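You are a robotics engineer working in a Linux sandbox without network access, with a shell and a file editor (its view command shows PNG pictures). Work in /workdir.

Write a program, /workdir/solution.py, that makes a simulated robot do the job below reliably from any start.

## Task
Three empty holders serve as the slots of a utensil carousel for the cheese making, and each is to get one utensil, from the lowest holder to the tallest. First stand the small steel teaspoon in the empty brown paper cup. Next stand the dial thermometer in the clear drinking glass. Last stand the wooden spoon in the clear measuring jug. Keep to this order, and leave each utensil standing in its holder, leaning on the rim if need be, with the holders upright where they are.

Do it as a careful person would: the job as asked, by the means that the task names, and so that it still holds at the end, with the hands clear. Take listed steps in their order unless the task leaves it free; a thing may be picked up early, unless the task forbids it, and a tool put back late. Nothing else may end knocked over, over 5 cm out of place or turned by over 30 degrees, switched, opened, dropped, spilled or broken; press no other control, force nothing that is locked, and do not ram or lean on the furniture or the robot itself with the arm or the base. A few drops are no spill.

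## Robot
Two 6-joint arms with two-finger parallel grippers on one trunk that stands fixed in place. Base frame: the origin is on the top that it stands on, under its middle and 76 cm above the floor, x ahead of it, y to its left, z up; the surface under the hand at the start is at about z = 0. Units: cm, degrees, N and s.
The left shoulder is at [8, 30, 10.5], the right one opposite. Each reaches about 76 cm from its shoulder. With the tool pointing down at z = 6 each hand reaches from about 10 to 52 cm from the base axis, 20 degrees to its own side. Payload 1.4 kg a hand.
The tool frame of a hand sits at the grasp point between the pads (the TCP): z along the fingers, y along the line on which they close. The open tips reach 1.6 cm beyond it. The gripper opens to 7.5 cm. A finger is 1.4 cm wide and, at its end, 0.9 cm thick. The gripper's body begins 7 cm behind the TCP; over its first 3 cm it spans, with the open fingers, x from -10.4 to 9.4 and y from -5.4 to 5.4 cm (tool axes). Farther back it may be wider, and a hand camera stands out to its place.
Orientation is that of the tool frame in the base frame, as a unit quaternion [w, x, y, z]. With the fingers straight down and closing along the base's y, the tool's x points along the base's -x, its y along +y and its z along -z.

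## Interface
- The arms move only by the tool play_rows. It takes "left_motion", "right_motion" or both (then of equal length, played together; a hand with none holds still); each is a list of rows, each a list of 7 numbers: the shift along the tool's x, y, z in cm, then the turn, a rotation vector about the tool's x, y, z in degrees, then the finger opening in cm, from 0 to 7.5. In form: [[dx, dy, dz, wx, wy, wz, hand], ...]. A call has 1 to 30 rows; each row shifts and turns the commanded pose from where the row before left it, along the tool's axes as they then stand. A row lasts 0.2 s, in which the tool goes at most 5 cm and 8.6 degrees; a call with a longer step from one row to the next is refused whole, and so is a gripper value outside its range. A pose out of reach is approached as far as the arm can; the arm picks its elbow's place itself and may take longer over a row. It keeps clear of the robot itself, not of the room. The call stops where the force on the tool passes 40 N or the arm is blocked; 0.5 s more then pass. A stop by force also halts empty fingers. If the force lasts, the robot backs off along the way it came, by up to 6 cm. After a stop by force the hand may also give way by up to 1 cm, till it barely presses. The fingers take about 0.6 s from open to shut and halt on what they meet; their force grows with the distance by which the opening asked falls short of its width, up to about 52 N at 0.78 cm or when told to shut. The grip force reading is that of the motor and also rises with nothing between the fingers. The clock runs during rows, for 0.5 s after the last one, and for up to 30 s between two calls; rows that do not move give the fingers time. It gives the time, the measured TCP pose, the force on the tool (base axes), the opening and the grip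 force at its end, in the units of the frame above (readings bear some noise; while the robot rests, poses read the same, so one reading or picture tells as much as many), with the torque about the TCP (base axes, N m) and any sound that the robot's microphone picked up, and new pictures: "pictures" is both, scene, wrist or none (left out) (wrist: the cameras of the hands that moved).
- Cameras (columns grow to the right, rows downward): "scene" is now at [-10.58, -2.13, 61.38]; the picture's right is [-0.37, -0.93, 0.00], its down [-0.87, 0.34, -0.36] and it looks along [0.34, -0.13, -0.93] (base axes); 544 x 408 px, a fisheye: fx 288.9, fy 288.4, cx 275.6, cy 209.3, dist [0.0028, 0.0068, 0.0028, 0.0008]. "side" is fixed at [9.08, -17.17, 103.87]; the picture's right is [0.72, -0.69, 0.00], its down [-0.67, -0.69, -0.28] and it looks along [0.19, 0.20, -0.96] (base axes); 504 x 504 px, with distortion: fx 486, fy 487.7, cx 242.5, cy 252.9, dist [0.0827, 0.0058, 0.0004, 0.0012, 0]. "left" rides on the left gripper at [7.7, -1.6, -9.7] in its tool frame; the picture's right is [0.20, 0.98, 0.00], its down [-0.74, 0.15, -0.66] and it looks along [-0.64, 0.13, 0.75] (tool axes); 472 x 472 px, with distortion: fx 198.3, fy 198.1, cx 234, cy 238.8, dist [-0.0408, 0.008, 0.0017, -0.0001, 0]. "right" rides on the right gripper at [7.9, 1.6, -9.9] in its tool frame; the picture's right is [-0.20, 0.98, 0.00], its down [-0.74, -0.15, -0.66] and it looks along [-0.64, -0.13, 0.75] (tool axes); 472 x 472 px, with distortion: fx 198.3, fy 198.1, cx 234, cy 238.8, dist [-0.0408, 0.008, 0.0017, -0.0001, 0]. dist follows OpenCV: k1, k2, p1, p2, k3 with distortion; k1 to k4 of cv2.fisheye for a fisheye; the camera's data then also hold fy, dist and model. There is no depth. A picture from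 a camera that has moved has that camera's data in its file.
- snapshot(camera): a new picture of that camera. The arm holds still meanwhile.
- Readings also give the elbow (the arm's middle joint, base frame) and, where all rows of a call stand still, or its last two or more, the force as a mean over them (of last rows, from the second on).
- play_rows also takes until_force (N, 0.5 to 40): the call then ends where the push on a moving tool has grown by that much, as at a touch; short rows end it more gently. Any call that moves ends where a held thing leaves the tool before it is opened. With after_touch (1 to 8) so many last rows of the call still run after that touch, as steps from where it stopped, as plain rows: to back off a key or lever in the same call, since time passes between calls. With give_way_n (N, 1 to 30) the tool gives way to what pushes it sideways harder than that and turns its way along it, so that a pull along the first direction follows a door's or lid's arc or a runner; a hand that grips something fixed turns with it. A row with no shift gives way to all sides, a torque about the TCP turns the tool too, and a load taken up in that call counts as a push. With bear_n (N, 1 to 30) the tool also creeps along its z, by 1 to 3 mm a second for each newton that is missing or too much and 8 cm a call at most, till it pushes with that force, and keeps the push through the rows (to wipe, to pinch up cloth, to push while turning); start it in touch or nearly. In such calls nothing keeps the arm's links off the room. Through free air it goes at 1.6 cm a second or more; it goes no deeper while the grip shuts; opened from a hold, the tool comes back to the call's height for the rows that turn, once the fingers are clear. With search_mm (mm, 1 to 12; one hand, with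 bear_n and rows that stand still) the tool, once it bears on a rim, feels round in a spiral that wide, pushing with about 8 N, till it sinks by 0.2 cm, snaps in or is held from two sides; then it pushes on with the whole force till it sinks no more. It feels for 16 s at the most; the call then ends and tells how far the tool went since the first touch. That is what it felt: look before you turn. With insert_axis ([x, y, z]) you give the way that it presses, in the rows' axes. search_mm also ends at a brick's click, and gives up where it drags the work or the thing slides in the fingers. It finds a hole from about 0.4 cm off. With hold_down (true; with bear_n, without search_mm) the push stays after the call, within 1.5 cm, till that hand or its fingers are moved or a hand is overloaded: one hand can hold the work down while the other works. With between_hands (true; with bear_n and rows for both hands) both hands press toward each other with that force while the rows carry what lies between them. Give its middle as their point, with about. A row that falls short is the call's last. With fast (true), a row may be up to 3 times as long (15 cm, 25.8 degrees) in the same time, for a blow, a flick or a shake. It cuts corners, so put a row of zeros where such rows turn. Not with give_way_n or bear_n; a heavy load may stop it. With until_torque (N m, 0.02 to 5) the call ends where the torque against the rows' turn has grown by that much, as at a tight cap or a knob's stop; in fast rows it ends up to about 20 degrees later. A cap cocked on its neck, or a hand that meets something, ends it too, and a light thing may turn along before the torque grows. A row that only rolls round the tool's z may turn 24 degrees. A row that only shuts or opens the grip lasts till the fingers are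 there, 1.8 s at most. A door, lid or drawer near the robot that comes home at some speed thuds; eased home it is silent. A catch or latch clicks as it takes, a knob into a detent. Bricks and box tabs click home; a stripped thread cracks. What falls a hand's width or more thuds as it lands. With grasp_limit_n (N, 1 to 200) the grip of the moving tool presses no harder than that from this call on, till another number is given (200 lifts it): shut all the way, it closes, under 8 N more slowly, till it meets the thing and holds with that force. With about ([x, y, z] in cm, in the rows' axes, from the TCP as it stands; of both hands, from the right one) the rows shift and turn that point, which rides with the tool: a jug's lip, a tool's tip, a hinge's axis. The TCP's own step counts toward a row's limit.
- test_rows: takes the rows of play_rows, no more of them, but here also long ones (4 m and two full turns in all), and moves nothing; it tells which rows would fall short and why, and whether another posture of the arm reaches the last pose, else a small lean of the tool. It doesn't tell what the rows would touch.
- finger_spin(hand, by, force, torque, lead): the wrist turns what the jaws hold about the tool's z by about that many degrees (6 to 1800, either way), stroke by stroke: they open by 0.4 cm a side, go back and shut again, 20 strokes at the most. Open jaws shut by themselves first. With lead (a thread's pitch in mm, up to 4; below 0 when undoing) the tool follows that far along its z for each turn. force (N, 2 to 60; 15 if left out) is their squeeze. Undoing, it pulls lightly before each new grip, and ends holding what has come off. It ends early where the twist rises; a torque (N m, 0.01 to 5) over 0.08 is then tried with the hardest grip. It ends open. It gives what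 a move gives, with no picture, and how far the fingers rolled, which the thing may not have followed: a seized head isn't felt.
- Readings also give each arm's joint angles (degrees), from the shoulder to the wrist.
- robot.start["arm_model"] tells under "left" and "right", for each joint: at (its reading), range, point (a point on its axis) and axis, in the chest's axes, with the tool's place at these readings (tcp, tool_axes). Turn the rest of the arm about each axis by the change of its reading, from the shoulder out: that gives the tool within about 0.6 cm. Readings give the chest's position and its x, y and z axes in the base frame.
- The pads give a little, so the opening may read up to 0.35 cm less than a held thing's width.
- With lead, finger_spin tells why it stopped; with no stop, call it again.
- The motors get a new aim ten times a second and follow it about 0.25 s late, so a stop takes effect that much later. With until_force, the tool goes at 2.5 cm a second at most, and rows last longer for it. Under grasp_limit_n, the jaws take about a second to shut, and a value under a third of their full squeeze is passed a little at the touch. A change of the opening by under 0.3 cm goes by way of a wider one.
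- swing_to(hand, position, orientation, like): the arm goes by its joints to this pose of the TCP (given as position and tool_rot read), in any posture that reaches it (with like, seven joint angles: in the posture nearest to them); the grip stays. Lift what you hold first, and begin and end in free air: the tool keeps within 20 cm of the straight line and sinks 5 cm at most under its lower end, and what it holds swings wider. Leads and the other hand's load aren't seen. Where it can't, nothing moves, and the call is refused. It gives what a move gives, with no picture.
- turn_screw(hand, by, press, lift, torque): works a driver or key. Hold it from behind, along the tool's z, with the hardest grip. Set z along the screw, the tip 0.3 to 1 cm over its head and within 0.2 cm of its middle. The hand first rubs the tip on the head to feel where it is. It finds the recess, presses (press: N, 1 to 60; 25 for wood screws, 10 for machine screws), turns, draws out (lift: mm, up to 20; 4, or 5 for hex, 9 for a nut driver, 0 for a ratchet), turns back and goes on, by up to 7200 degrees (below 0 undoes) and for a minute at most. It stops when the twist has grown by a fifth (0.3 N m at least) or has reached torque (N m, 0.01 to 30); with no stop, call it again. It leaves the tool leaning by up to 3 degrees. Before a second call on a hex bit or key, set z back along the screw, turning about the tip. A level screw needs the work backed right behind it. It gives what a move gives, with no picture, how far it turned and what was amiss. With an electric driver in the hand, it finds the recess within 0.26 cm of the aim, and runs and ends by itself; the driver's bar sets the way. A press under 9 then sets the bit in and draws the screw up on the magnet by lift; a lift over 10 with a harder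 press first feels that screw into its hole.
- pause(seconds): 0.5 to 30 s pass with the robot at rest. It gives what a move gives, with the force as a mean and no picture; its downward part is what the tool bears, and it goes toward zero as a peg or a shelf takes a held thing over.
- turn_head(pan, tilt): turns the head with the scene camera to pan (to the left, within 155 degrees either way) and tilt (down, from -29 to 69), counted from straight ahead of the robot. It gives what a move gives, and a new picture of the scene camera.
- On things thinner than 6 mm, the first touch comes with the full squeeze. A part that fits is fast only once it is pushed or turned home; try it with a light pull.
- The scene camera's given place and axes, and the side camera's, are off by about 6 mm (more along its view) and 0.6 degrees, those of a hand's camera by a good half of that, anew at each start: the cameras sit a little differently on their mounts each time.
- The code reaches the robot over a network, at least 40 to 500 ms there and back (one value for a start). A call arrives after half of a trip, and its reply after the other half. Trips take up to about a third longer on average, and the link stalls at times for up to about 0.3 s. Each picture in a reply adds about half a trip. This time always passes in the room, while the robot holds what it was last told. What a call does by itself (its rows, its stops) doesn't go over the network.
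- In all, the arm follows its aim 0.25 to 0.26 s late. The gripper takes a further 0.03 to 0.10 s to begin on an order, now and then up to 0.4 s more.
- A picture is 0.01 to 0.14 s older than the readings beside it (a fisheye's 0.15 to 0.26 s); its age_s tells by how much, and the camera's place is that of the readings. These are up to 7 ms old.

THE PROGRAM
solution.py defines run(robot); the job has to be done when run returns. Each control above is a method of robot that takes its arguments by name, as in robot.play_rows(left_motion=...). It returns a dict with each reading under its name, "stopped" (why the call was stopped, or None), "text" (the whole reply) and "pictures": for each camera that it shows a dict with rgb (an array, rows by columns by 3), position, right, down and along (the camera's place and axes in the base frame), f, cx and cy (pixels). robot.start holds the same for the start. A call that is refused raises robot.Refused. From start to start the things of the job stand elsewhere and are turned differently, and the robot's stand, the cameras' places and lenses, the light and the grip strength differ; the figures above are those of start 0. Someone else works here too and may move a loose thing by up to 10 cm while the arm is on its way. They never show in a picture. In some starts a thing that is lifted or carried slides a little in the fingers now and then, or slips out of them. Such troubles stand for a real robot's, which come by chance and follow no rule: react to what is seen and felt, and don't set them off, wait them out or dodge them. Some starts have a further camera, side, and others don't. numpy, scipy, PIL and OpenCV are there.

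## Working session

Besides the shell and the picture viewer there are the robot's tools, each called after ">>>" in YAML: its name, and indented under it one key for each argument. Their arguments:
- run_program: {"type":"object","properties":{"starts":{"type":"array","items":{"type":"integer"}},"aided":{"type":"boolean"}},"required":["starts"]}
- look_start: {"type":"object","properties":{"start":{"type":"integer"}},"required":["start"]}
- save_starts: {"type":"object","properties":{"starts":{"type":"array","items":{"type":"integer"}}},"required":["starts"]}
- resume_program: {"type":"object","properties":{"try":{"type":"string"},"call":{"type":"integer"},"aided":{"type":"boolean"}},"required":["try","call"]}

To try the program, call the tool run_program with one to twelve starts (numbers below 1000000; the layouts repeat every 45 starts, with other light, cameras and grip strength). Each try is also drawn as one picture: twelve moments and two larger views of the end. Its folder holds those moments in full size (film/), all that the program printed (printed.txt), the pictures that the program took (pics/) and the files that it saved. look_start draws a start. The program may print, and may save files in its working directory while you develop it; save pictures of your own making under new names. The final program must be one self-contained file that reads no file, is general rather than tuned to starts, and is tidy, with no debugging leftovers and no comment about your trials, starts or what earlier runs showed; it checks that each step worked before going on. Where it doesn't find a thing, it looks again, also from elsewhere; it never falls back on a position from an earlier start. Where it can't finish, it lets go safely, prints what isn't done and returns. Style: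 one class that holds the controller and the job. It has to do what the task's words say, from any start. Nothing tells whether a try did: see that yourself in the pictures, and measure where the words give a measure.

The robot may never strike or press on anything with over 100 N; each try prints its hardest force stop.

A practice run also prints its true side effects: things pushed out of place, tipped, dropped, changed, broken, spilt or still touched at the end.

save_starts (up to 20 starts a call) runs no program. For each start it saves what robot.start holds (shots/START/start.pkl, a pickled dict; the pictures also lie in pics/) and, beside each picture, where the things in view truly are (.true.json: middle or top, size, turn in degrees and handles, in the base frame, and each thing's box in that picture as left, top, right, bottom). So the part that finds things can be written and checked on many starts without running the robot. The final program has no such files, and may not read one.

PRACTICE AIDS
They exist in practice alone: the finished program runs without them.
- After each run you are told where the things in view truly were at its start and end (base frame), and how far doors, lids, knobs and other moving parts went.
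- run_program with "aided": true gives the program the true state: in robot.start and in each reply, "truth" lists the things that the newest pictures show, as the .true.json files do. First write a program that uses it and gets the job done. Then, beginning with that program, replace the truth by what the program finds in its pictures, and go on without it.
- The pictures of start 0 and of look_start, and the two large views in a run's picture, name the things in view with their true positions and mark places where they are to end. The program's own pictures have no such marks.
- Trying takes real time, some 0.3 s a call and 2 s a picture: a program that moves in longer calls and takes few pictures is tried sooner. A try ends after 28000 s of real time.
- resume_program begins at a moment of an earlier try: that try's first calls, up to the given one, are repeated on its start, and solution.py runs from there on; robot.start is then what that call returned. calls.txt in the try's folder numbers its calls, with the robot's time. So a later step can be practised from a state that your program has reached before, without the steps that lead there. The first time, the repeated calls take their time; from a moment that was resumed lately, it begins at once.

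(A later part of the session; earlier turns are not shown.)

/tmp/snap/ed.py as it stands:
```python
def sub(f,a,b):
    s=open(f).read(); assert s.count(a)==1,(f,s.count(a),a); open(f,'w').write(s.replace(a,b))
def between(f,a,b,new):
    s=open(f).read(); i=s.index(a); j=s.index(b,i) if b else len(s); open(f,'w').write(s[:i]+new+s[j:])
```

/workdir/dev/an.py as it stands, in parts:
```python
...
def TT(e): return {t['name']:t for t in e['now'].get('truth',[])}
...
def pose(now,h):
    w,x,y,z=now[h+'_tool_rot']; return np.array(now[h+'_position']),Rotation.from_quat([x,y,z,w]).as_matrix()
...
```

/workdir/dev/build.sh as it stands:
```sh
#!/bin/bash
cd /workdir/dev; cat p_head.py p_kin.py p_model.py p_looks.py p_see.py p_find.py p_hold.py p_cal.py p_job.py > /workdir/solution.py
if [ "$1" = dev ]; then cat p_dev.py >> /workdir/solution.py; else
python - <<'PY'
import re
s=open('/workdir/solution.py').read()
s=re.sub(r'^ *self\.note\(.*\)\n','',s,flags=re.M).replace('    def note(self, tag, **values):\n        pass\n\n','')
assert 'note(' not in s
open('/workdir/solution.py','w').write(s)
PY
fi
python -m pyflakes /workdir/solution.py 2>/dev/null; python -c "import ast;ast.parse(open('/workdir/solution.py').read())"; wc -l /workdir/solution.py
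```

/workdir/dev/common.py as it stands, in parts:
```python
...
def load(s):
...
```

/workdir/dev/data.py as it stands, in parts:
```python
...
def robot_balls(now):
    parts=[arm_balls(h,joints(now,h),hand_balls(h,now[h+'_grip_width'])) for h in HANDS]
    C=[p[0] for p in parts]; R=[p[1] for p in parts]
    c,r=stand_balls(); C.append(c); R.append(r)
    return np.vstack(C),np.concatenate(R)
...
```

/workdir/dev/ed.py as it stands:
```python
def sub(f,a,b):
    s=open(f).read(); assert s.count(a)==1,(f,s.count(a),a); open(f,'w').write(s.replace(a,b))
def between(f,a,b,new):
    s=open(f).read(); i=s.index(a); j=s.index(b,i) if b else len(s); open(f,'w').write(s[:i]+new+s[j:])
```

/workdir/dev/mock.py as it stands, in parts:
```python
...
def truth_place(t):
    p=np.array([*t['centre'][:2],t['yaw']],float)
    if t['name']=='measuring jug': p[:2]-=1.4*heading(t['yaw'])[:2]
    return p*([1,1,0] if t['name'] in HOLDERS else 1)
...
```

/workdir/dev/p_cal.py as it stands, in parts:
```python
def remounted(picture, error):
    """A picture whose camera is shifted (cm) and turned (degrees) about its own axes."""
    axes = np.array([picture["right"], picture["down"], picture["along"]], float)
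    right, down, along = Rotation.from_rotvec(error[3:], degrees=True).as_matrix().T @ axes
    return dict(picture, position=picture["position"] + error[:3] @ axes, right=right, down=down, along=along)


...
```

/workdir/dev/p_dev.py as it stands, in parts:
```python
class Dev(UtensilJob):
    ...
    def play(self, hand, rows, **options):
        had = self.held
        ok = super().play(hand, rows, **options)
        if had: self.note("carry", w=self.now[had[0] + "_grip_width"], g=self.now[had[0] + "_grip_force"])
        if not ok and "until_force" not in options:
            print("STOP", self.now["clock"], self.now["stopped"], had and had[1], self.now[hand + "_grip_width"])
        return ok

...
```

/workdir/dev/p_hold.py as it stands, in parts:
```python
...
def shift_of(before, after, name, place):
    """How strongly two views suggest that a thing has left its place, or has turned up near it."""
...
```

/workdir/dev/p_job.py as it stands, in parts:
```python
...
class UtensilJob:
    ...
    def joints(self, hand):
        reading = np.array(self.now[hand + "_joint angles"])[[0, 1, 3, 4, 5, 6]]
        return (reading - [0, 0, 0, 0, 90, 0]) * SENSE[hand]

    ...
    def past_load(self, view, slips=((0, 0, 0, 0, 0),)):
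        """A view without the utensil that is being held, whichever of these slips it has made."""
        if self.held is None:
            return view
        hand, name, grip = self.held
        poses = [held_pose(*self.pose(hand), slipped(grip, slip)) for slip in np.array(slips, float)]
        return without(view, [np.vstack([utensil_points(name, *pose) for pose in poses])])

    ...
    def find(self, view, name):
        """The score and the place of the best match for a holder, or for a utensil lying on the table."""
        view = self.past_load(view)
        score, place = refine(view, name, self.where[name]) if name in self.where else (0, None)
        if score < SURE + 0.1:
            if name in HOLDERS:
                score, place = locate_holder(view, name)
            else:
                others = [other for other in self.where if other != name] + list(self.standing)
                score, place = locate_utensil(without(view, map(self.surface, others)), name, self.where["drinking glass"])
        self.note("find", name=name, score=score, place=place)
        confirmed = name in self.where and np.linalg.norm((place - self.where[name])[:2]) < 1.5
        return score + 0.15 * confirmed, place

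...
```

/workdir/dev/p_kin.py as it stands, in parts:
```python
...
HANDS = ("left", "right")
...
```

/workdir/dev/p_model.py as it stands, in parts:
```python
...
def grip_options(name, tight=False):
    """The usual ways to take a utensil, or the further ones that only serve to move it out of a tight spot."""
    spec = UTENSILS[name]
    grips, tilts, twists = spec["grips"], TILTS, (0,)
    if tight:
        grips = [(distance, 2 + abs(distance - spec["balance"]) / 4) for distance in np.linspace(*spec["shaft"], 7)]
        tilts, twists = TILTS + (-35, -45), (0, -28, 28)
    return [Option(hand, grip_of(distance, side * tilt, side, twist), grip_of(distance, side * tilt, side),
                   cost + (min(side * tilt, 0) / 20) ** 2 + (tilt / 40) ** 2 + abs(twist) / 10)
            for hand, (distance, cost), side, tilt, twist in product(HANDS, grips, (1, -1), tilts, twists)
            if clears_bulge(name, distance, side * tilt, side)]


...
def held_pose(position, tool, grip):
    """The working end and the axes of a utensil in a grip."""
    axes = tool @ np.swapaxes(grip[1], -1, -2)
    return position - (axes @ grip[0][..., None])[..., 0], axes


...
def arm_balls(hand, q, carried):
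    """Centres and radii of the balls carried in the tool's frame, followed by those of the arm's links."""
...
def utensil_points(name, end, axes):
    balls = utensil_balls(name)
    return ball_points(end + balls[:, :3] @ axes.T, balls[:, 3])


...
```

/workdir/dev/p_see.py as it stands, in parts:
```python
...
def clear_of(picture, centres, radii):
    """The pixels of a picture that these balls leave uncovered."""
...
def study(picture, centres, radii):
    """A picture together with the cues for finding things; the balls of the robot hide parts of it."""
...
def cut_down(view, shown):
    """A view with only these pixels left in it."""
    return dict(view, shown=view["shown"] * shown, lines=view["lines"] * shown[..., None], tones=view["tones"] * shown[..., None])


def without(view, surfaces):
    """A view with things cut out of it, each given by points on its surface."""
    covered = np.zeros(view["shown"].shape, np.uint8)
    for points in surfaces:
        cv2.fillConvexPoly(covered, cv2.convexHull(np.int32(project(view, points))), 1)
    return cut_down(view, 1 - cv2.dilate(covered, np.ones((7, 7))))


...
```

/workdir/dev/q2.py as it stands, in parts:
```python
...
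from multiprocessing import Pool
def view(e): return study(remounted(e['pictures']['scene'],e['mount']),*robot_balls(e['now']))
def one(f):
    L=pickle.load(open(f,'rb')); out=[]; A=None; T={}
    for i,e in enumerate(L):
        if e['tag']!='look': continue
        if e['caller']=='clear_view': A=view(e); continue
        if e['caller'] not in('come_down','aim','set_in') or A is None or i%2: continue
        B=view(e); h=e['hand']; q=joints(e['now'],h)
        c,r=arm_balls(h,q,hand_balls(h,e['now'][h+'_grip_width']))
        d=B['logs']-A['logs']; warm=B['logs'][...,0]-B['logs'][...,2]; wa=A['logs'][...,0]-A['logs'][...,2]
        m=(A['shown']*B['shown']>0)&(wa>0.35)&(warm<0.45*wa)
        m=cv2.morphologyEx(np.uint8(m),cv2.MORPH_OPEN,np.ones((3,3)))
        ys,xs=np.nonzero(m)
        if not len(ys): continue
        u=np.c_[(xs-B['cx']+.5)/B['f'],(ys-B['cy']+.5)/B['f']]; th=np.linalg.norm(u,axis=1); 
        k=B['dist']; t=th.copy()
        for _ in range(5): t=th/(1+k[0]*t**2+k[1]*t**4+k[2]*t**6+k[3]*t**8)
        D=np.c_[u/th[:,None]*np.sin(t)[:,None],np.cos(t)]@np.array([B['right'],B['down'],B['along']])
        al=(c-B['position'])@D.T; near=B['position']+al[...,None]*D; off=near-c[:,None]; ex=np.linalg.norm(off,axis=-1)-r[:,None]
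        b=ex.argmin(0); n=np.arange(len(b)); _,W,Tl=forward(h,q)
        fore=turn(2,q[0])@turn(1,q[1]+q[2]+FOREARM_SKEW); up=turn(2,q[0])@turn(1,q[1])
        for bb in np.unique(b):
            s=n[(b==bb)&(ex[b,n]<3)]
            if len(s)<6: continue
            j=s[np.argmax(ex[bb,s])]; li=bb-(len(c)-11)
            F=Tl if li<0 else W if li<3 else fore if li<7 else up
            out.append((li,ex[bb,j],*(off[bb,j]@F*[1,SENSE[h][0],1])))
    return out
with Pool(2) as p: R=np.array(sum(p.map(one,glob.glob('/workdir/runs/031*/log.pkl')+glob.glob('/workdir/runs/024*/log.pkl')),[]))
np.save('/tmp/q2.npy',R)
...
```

```bash
cd /workdir/dev; export OMP_NUM_THREADS=1 OPENBLAS_NUM_THREADS=1; cat > q3.py <<'EOF'
from an import *
from multiprocessing import Pool
def view(e): return study(remounted(e['pictures']['scene'],e['mount']),*robot_balls(e['now']))
def one(f):
    L=pickle.load(open(f,'rb')); out=[]; A=None; T={}
    for i,e in enumerate(L):
        if e['tag']=='look':
            last=e
            if e['caller']=='clear_view': Ae=e; A=None
        if e['tag']!='shifts' or max(e['shifts'])<0.25: continue
        name=e['names'][np.argmax(e['shifts'])]; place=last['where'][name]
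        if A is None: A=view(Ae)
        B=view(last); held=last['held']
        if held: B=without(B,[utensil_points(held[1],*held_pose(*pose(last['now'],held[0]),held[2]))])
        nxt=next((TT(x)[name] for x in L[i-1:] if name in TT(x)),None)
        moved=np.linalg.norm((truth_place(nxt)-place)[:2]) if nxt else -1
        s=[]
        for m in (0,0.8,1.4):
            V=B
            for h in HANDS:
                c,r=arm_balls(h,joints(last['now'],h),np.zeros((0,4))); V=cut_down(V,clear_of(V,c,r+m))
            s.append(shift_of(cut_down(A,V['shown']),cut_down(V,A['shown']),name,place))
        out.append((moved>2,name[:4],f[14:26],i,last['caller'][:4],round(moved,1),np.round(s,2)))
    return out
with Pool(2) as p: R=sum(p.map(one,sum((glob.glob(f'/workdir/runs/{k}*/log.pkl') for k in('021','022','024','031')),[])),[])
for r in sorted(R,key=lambda r:(r[0],-r[-1][0])):
    if r[0] or r[-1].max()>0.33: print(*r[1:-1],*['%.2f'%v for v in r[-1]])
EOF
time python q3.py
```

```text
wood 024_start132 267 come 0.8 1.61 0.66 0.28
wood 024_start132 257 come 0.5 1.56 0.77 0.29
meas 031_start132 49 aim 0.1 0.67 0.41 0.14
wood 022_start118 151 come 0.7 0.64 0.64 0.64
drin 031_start136 241 come 0.4 0.60 0.47 0.35
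drin 024_start129 128 come 0.2 0.56 0.09 0.04
meas 024_start122 156 aim 0.2 0.55 0.29 0.08
drin 022_start115 59 come 0.4 0.54 0.07 0.03
drin 031_start136 251 come 0.4 0.52 0.46 0.36
drin 022_start112 49 aim 0.5 0.50 0.47 0.47
drin 031_start136 231 come 0.4 0.50 0.46 0.35
drin 031_start136 282 come 0.4 0.49 0.30 0.31
drin 022_start112 39 aim 0.5 0.47 0.47 0.47
meas 024_start132 110 aim 0.1 0.47 0.31 0.10
drin 024_start129 114 come 0.2 0.47 0.10 0.03
drin 031_start130 163 come 0.2 0.47 0.20 0.09
drin 031_start130 181 come 0.2 0.47 0.25 0.09
wood 022_start118 164 come 1.0 0.46 0.46 0.46
wood 022_start118 174 pick 1.0 0.46 0.43 0.44
meas 024_start132 124 aim 0.2 0.46 0.37 0.06
meas 024_start132 104 aim 0.1 0.44 0.36 0.09
drin 024_start128 114 come 0.4 0.44 0.32 0.24
wood 022_start118 161 come 1.0 0.43 0.43 0.43
meas 031_start132 87 come 0.1 0.43 0.27 0.20
drin 021_start106 173 come 0.5 0.42 0.13 0.12
pape 022_start118 57 come 0.1 0.42 0.42 0.42
meas 024_start132 98 aim 0.1 0.42 0.28 0.09
drin 031_start132 27 come 0.3 0.42 0.11 0.05
drin 021_start106 170 come 0.5 0.41 0.41 0.41
drin 024_start132 25 come 0.4 0.41 0.13 0.05
drin 022_start119 155 come 0.7 0.39 0.25 0.18
drin 022_start119 158 come 0.7 0.39 0.27 0.15
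drin 031_start123 96 come 0.1 0.39 0.25 0.20
pape 031_start135 58 come 0.1 0.39 0.17 0.04
wood 024_start132 270 come 0.8 0.38 0.01 0.01
drin 024_start122 104 come 0.1 0.38 0.08 0.03
drin 024_start129 132 come 0.2 0.38 0.11 0.05
drin 021_start107 49 come 0.3 0.37 0.09 0.06
drin 022_start112 75 come 0.5 0.37 0.37 0.37
meas 024_start132 74 come 0.1 0.37 0.24 0.16
drin 024_start122 109 come 0.1 0.37 0.09 0.04
drin 024_start129 19 come 0.2 0.37 0.06 0.05
meas 031_start132 112 aim 0.1 0.37 0.17 0.00
drin 022_start118 60 come 0.2 0.36 0.09 0.03
meas 024_start122 84 come 0.2 0.36 0.06 0.04
drin 024_start123 127 come 0.1 0.36 0.06 0.05
drin 021_start112 53 come 0.5 0.35 0.08 0.03
drin 021_start108 214 come 0.1 0.35 0.23 0.21
drin 031_start133 112 come 0.3 0.35 0.07 0.04
meas 031_start132 118 aim 0.1 0.34 0.07 0.00
drin 031_start134 76 come 0.5 0.34 0.34 0.34
meas 031_start132 145 come 0.1 0.31 0.34 0.35
meas 024_start132 170 aim 4.9 1.59 1.59 1.59
meas 031_start133 69 come 7.8 1.50 1.49 1.48
meas 024_start132 205 aim 2.8 0.97 0.97 0.97
wood 022_start118 140 come 7.3 0.78 0.68 0.46
teas 022_start119 26 come 7.9 0.73 0.73 0.73
teas 022_start120 83 come 7.1 0.70 0.70 0.70
wood 022_start100 130 come 7.5 0.61 0.61 0.61
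teas 021_start111 36 come 9.0 0.60 0.50 0.42
teas 021_start112 32 pick 8.3 0.57 0.57 0.57
teas 031_start135 26 come 7.4 0.55 0.55 0.37
teas 022_start116 39 come 6.9 0.53 0.53 0.53
teas 024_start125 26 come 5.8 0.48 0.48 0.48
teas 031_start123 26 come 8.9 0.38 0.38 0.38
teas 021_start112 26 come 8.3 0.17 0.17 0.17
real	1m8.866s
user	2m2.303s
sys	0m5.890s
```

```bash
cd /workdir/dev; export OMP_NUM_THREADS=1 OPENBLAS_NUM_THREADS=1; python - <<'EOF'
from ed import *
sub('p_job.py','''        view = self.past_load(view)
        views = cut_down''','''        view = self.past_load(view)
        for hand in HANDS:
            centres, radii = arm_balls(hand, self.joints(hand), np.zeros((0, 4)))
            view = cut_down(view, clear_of(view, centres, radii + 1.4))
        views = cut_down''')
from an import *
for f in sorted(glob.glob('/workdir/runs/031*/log.pkl')):
    L=pickle.load(open(f,'rb'))
    for i,e in enumerate(L):
        if e['tag']=='gripped':
            h=e['hand']; j=max(k for k in range(i) if L[k]['tag']=='look'); p0,R=pose(L[j]['now'],h)
            o=f'{f[23:26]} {e["name"][:4]} {h[0]} p{p0} tilt{np.degrees(np.arccos(-R[2,2])):.0f} yz{np.degrees(R[2,1]):.1f} F0{np.array(L[j]["now"][h+"_contact_force"])}'
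            for k in range(j+1,i):
                if L[k]['tag']=='fingers': n=L[k]['now']; o+=f' | {"STOP" if n["stopped"] else ""} w{n[h+"_grip_width"]} d{np.array(n[h+"_position"])-p0} F{np.array(n[h+"_contact_force"])}'
            print(o)
EOF
```

```text
120 teas l p[22.2 18.4  1.8] tilt12 yz-0.1 F0[ 0.4 -0.9  1.2] |  w0.6 d[ 0.3 -0.2 -0.1] F[-1.1  1.1 12.5]
120 dial l p[38.5 46.3  1.7] tilt12 yz-0.2 F0[-0.4 -0.4  2.1] |  w0.22 d[-0.3 -0.  -0.1] F[0.1 0.2 9.8]
120 wood l p[21.4 50.9  1.8] tilt10 yz0.1 F0[ 0.6 -0.2  1.2] |  w1.05 d[-0.2  0.3 -0.1] F[0.  1.1 7.4]
120 wood l p[22.8 51.4  1.7] tilt0 yz0.1 F0[-0.4 -0.7  2.5] |  w1.04 d[-0.3  0.7 -0.1] F[1.1 3.9 8.6]
120 wood l p[51.6 56.6  2.1] tilt24 yz0.1 F0[-4.3 -2.8  0.7] |  w1.02 d[ 0.   0.2 -0.1] F[-0.2 -0.1  3. ]
120 wood l p[23.2 61.   1.6] tilt10 yz-0.1 F0[-1.2 -2.9  0. ] |  w1.04 d[-0.5 -0.2 -0.1] F[0.1 4.3 6.3]
123 teas r p[ 22.8 -32.8   1.8] tilt0 yz0.2 F0[-0.5  0.8  1.9] |  w0.8 d[ 0.9 -0.1 -0.1] F[ 3.4  4.1 12.6]
123 dial r p[38.3 -1.8  2. ] tilt12 yz-0.4 F0[-3.3 -3.   0.3] |  w0.22 d[ 0.2  0.1 -0.1] F[1.9 2.4 6.5]
123 wood l p[22.4  7.1  2.5] tilt20 yz0.1 F0[-1.8  2.   0.1] |  w1.02 d[-0.4  0.1 -0.1] F[-0.1 -2.6  7.7]
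130 teas l p[14.6 -9.1  2.4] tilt0 yz0.1 F0[-0.2  4.  -0.3] |  w0.62 d[-0.2  0.1 -0.2] F[-0.6  0.2  6.4]
130 teas l p[ 13.  -13.    2.6] tilt0 yz0.0 F0[-0.7  3.5 -0.2] |  w0.59 d[-0.  -0.1 -0.1] F[ 0.3 -2.6  1.4]
130 dial l p[28.4 27.6  1.6] tilt0 yz-0.0 F0[-0.5 -0.7  2.2] | STOP w0.22 d[-0.1 -0.  -0. ] F[ 0.8 -0.4  2.4] |  w0.22 d[-0.1 -0.  -0. ] F[ 1.5 -1.3  2.6]
130 wood l p[24.2 16.4  1.8] tilt10 yz-0.2 F0[ 0.3 -0.3  1.6] |  w1.06 d[-0.1 -0.1 -0.1] F[ 2.6  0.  10.9]
131 teas r p[ 23.2 -14.5   1.7] tilt0 yz-0.3 F0[0.4 0.3 1.4] |  w0.63 d[-0.8 -0.5 -0.1] F[-2.3  1.3 11.8]
131 dial l p[38.7  3.2  1.8] tilt10 yz-0.3 F0[-1.6  0.6  0. ] |  w0.23 d[-0.4  0.1 -0.1] F[ 2.  -4.5  6.6]
131 dial r p[28.4 -7.4  1.9] tilt0 yz0.3 F0[-2.2 -2.   0.4] |  w0.24 d[-0.1  0.2 -0.1] F[0.3 1.8 8. ]
131 wood l p[21.4  8.8  1.9] tilt10 yz-0.3 F0[-0.6  1.9 -0.2] |  w1.02 d[-0.3  0.1 -0.1] F[-0.8  1.2 11. ]
132 teas l p[12.8 11.1  1.4] tilt10 yz0.3 F0[ 0.1 -3.  -0.3] |  w0.48 d[ 0.2  0.1 -0.1] F[-0.2 -2.3  6.5]
132 dial l p[39.  40.   2.4] tilt12 yz0.1 F0[-0.3 -0.8  1.4] |  w0.22 d[ 1.   0.2 -0.2] F[-0.4 -1.1  4.9]
132 wood l p[22.4 50.9  2.4] tilt10 yz0.3 F0[-1.4 -1.   1.1] |  w1.04 d[ 0.1  0.1 -0.2] F[ 1.5 -0.3  4.2]
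133 teas r p[ 21.5 -20.8   1.8] tilt0 yz-0.3 F0[-0.1 -0.7  1.4] | STOP w1.81 d[ 0.4  0.3 -0.1] F[0.6 1.4 3.4] |  w0.61 d[ 0.4  0.3 -0.1] F[-0.2  1.4  4.7]
133 dial l p[37.5  1.3  2.1] tilt0 yz0.2 F0[-1.8  2.9 -1.4] |  w0.22 d[ 0.6 -0.2 -0.2] F[ 3.9 -4.2  4.2]
133 dial r p[28.5 -2.9  2.2] tilt24 yz0.1 F0[-2.1 -2.2  0. ] |  w0.22 d[ 0.1  0.1 -0.1] F[1.1 1.1 8.9]
133 wood l p[24.6  9.2  1.9] tilt10 yz0.5 F0[ 0.3 -1.2  0.6] |  w1.01 d[ 0.6 -0.2 -0.2] F[ 0.7 -0.7  5.9]
134 teas r p[ 22.  -33.6   1.8] tilt0 yz-0.3 F0[-0.9  0.8 -0.2] | STOP w2.4 d[-0.1 -0.  -0. ] F[0.9 0.5 1.7] |  w0.63 d[-0.1  0.  -0. ] F[-0.5  0.6  4.8]
134 dial r p[ 42.3 -10.8   1.7] tilt20 yz0.0 F0[-2.7 -0.9 -0.4] |  w0.21 d[ 0.5  0.1 -0.1] F[-1.  -0.6  4.1]
134 dial r p[ 36.5 -13.5   1.6] tilt0 yz0.1 F0[-0.8  0.2  1. ] |  w0.23 d[-0.1 -0.1 -0.1] F[0.7 0.  7.3]
134 wood r p[ 15.4 -10.7   2. ] tilt0 yz-0.2 F0[-0.7  0.6  0.4] | STOP w1.32 d[ 0.1  0.3 -0. ] F[0.1 0.1 0.5] |  w1.08 d[ 0.1  0.3 -0. ] F[0.4 0.3 0.6]
135 teas r p[  2.9 -13.8   2.1] tilt0 yz-0.1 F0[-0.8  1.2  0. ] | STOP w1.66 d[-0.5  0.3 -0.1] F[-0.5  0.5  2. ] |  w0.57 d[-0.5  0.3 -0.1] F[ 0.1 -0.2  4. ]
135 teas l p[12.6  8.2  2. ] tilt0 yz-0.1 F0[-0.5  1.3  0.2] |  w0.63 d[ 0.  -0.  -0.1] F[ 0.7 -2.6 13.8]
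135 dial l p[31.4 10.3  1.8] tilt0 yz0.1 F0[-2.1  2.2  0.1] |  w0.2 d[-0.2  0.1 -0.1] F[ 1.3 -3.7  9.5]
135 wood l p[22.8 14.7  1.7] tilt10 yz0.2 F0[-0.2 -0.1 -1.1] |  w1.07 d[-0.1 -0.1 -0.1] F[ 1.9  4.  15.8]
136 teas r p[ 27.4 -27.8   1.8] tilt0 yz-0.1 F0[-0.2  0.3  1.8] |  w0.62 d[ 0.6  0.  -0.1] F[ 0.6 -0.1  9.4]
136 dial l p[35.8 13.2  1.6] tilt0 yz0.0 F0[-1.6  0.  -0.1] | STOP w0.24 d[-0.5  0.1 -0. ] F[ 1.1 -1.8  2.2] |  w0.24 d[-0.5  0.1 -0. ] F[ 1.  -0.8  1.9]
136 dial l p[36.1 19.1  1.6] tilt0 yz-0.0 F0[-0.4  0.   0.9] |  w0.25 d[-1.2  0.2 -0.1] F[ 0.   1.  10.9]
136 dial l p[36.9 17.7  1.8] tilt10 yz-0.2 F0[-3.1 -0.1  0.4] |  w0.24 d[-1.   0.1 -0.1] F[-3.2  1.8  8. ]
136 dial l p[29.  15.5  1.6] tilt0 yz0.1 F0[-0.6  0.6  1.8] |  w0.25 d[-0.5  0.4 -0.1] F[-2.1  0.6 13.3]
136 wood l p[19.   4.8  2.4] tilt10 yz-0.2 F0[0.1 0.6 1.6] |  w1.05 d[-0.4  0.  -0.2] F[-2.4  0.8  5.5]
136 wood l p[19.5  4.   2.4] tilt10 yz-0.1 F0[-0.1 -0.1  1.1] |  w1.05 d[-0.8  0.  -0.2] F[-3.4  1.8  6.3]
137 teas l p[ 28.4 -12.6   2.4] tilt24 yz-0.1 F0[-1.6  4.   0.2] |  w0.55 d[ 0.  -0.5 -0.1] F[-0.5  1.2  2.6]
137 teas r p[30.5 -8.6  1.7] tilt0 yz0.1 F0[-0.7 -0.1  0.6] |  w0.69 d[ 0.1  0.3 -0.1] F[-1.1 -0.8  7.2]
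137 dial l p[37.9  6.7  1.9] tilt0 yz0.1 F0[-0.1  0.6  1.2] |  w0.21 d[-0.   0.  -0.1] F[ 1.6 -1.4  6.2]
137 wood l p[20.  10.2  1.9] tilt20 yz-0.1 F0[ 0.8 -1.2  0.1] |  w1.01 d[-0.3  0.1 -0.1] F[ 0.1 -1.1  6.6]
```

```bash
cd /workdir/dev; export OMP_NUM_THREADS=1 OPENBLAS_NUM_THREADS=1; python - <<'EOF'
from an import *
import re,collections
S=collections.defaultdict(lambda:[0,0,0])
for f in sorted(sum((glob.glob(f'/workdir/runs/{k}*/log.pkl') for k in('021','022','024','031')),[])):
    L=pickle.load(open(f,'rb')); stops=[float(m) for m in re.findall(r'STOP ([0-9.]+) stopped in row 1 .*limit',open(f.replace('log.pkl','printed.txt')).read())]
    for i,e in enumerate(L):
        if e['tag']=='gripped':
            h=e['hand']; j=max(k for k in range(i) if L[k]['tag']=='look'); p0,R=pose(L[j]['now'],h)
            t=int(round(np.degrees(np.arccos(-R[2,2]))/2)*2*np.sign(R[2,0]+1e-9)) ; st=any(L[j]['now']['clock']<s<=e['now']['clock'] for s in stops)
            nxt=next((x for x in L[i+1:] if x['tag'] in('release','inside','choose') ),None)
            lost=nxt is not None and nxt['tag']=='release' and nxt['w']<0.08
            for key in (('tilt',t),('name',e['name'])): S[key][0]+=1; S[key][1]+=st; S[key][2]+=lost
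for k in sorted(S): print(k,S[k])
EOF
```

```text
('name', 'dial thermometer') [50, 4, 2]
('name', 'teaspoon') [72, 13, 8]
('name', 'wooden spoon') [44, 1, 3]
('tilt', -24) [9, 0, 1]
('tilt', -20) [2, 0, 0]
('tilt', -12) [23, 0, 0]
('tilt', -10) [1, 1, 0]
('tilt', 0) [84, 17, 10]
('tilt', 10) [37, 0, 2]
('tilt', 20) [10, 0, 0]
```

```bash
cd /workdir/dev; export OMP_NUM_THREADS=1 OPENBLAS_NUM_THREADS=1; python - <<'EOF'
from ed import *
sub('p_model.py','''                   cost + (min(side * tilt, 0) / 20) ** 2 + (tilt / 40) ** 2 + abs(twist) / 10)''','''                   cost + (min(side * tilt, 0) / 20) ** 2 + (tilt / 40) ** 2 + 1.5 * (tilt == 0) + abs(twist) / 10)''')
sub('p_model.py','''    """The usual ways to take a utensil, or the further ones that only serve to move it out of a tight spot."""''','''    """The usual ways to take a utensil, or the further ones that only serve to move it out of a tight spot.

    A slight tilt is best, since fingertips that stand flat on the table judder as they shut.
    """''')
sub('p_dev.py','''print("STOP", self.now["clock"], self.now["stopped"], had''','''print("STOP", self.now["clock"], (self.now["stopped"] or "")[:70][30:], had''')
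EOF
./build.sh dev; (python mock.py > /tmp/m1.txt 2>&1 &)
```

```text
1353 /workdir/solution.py
```

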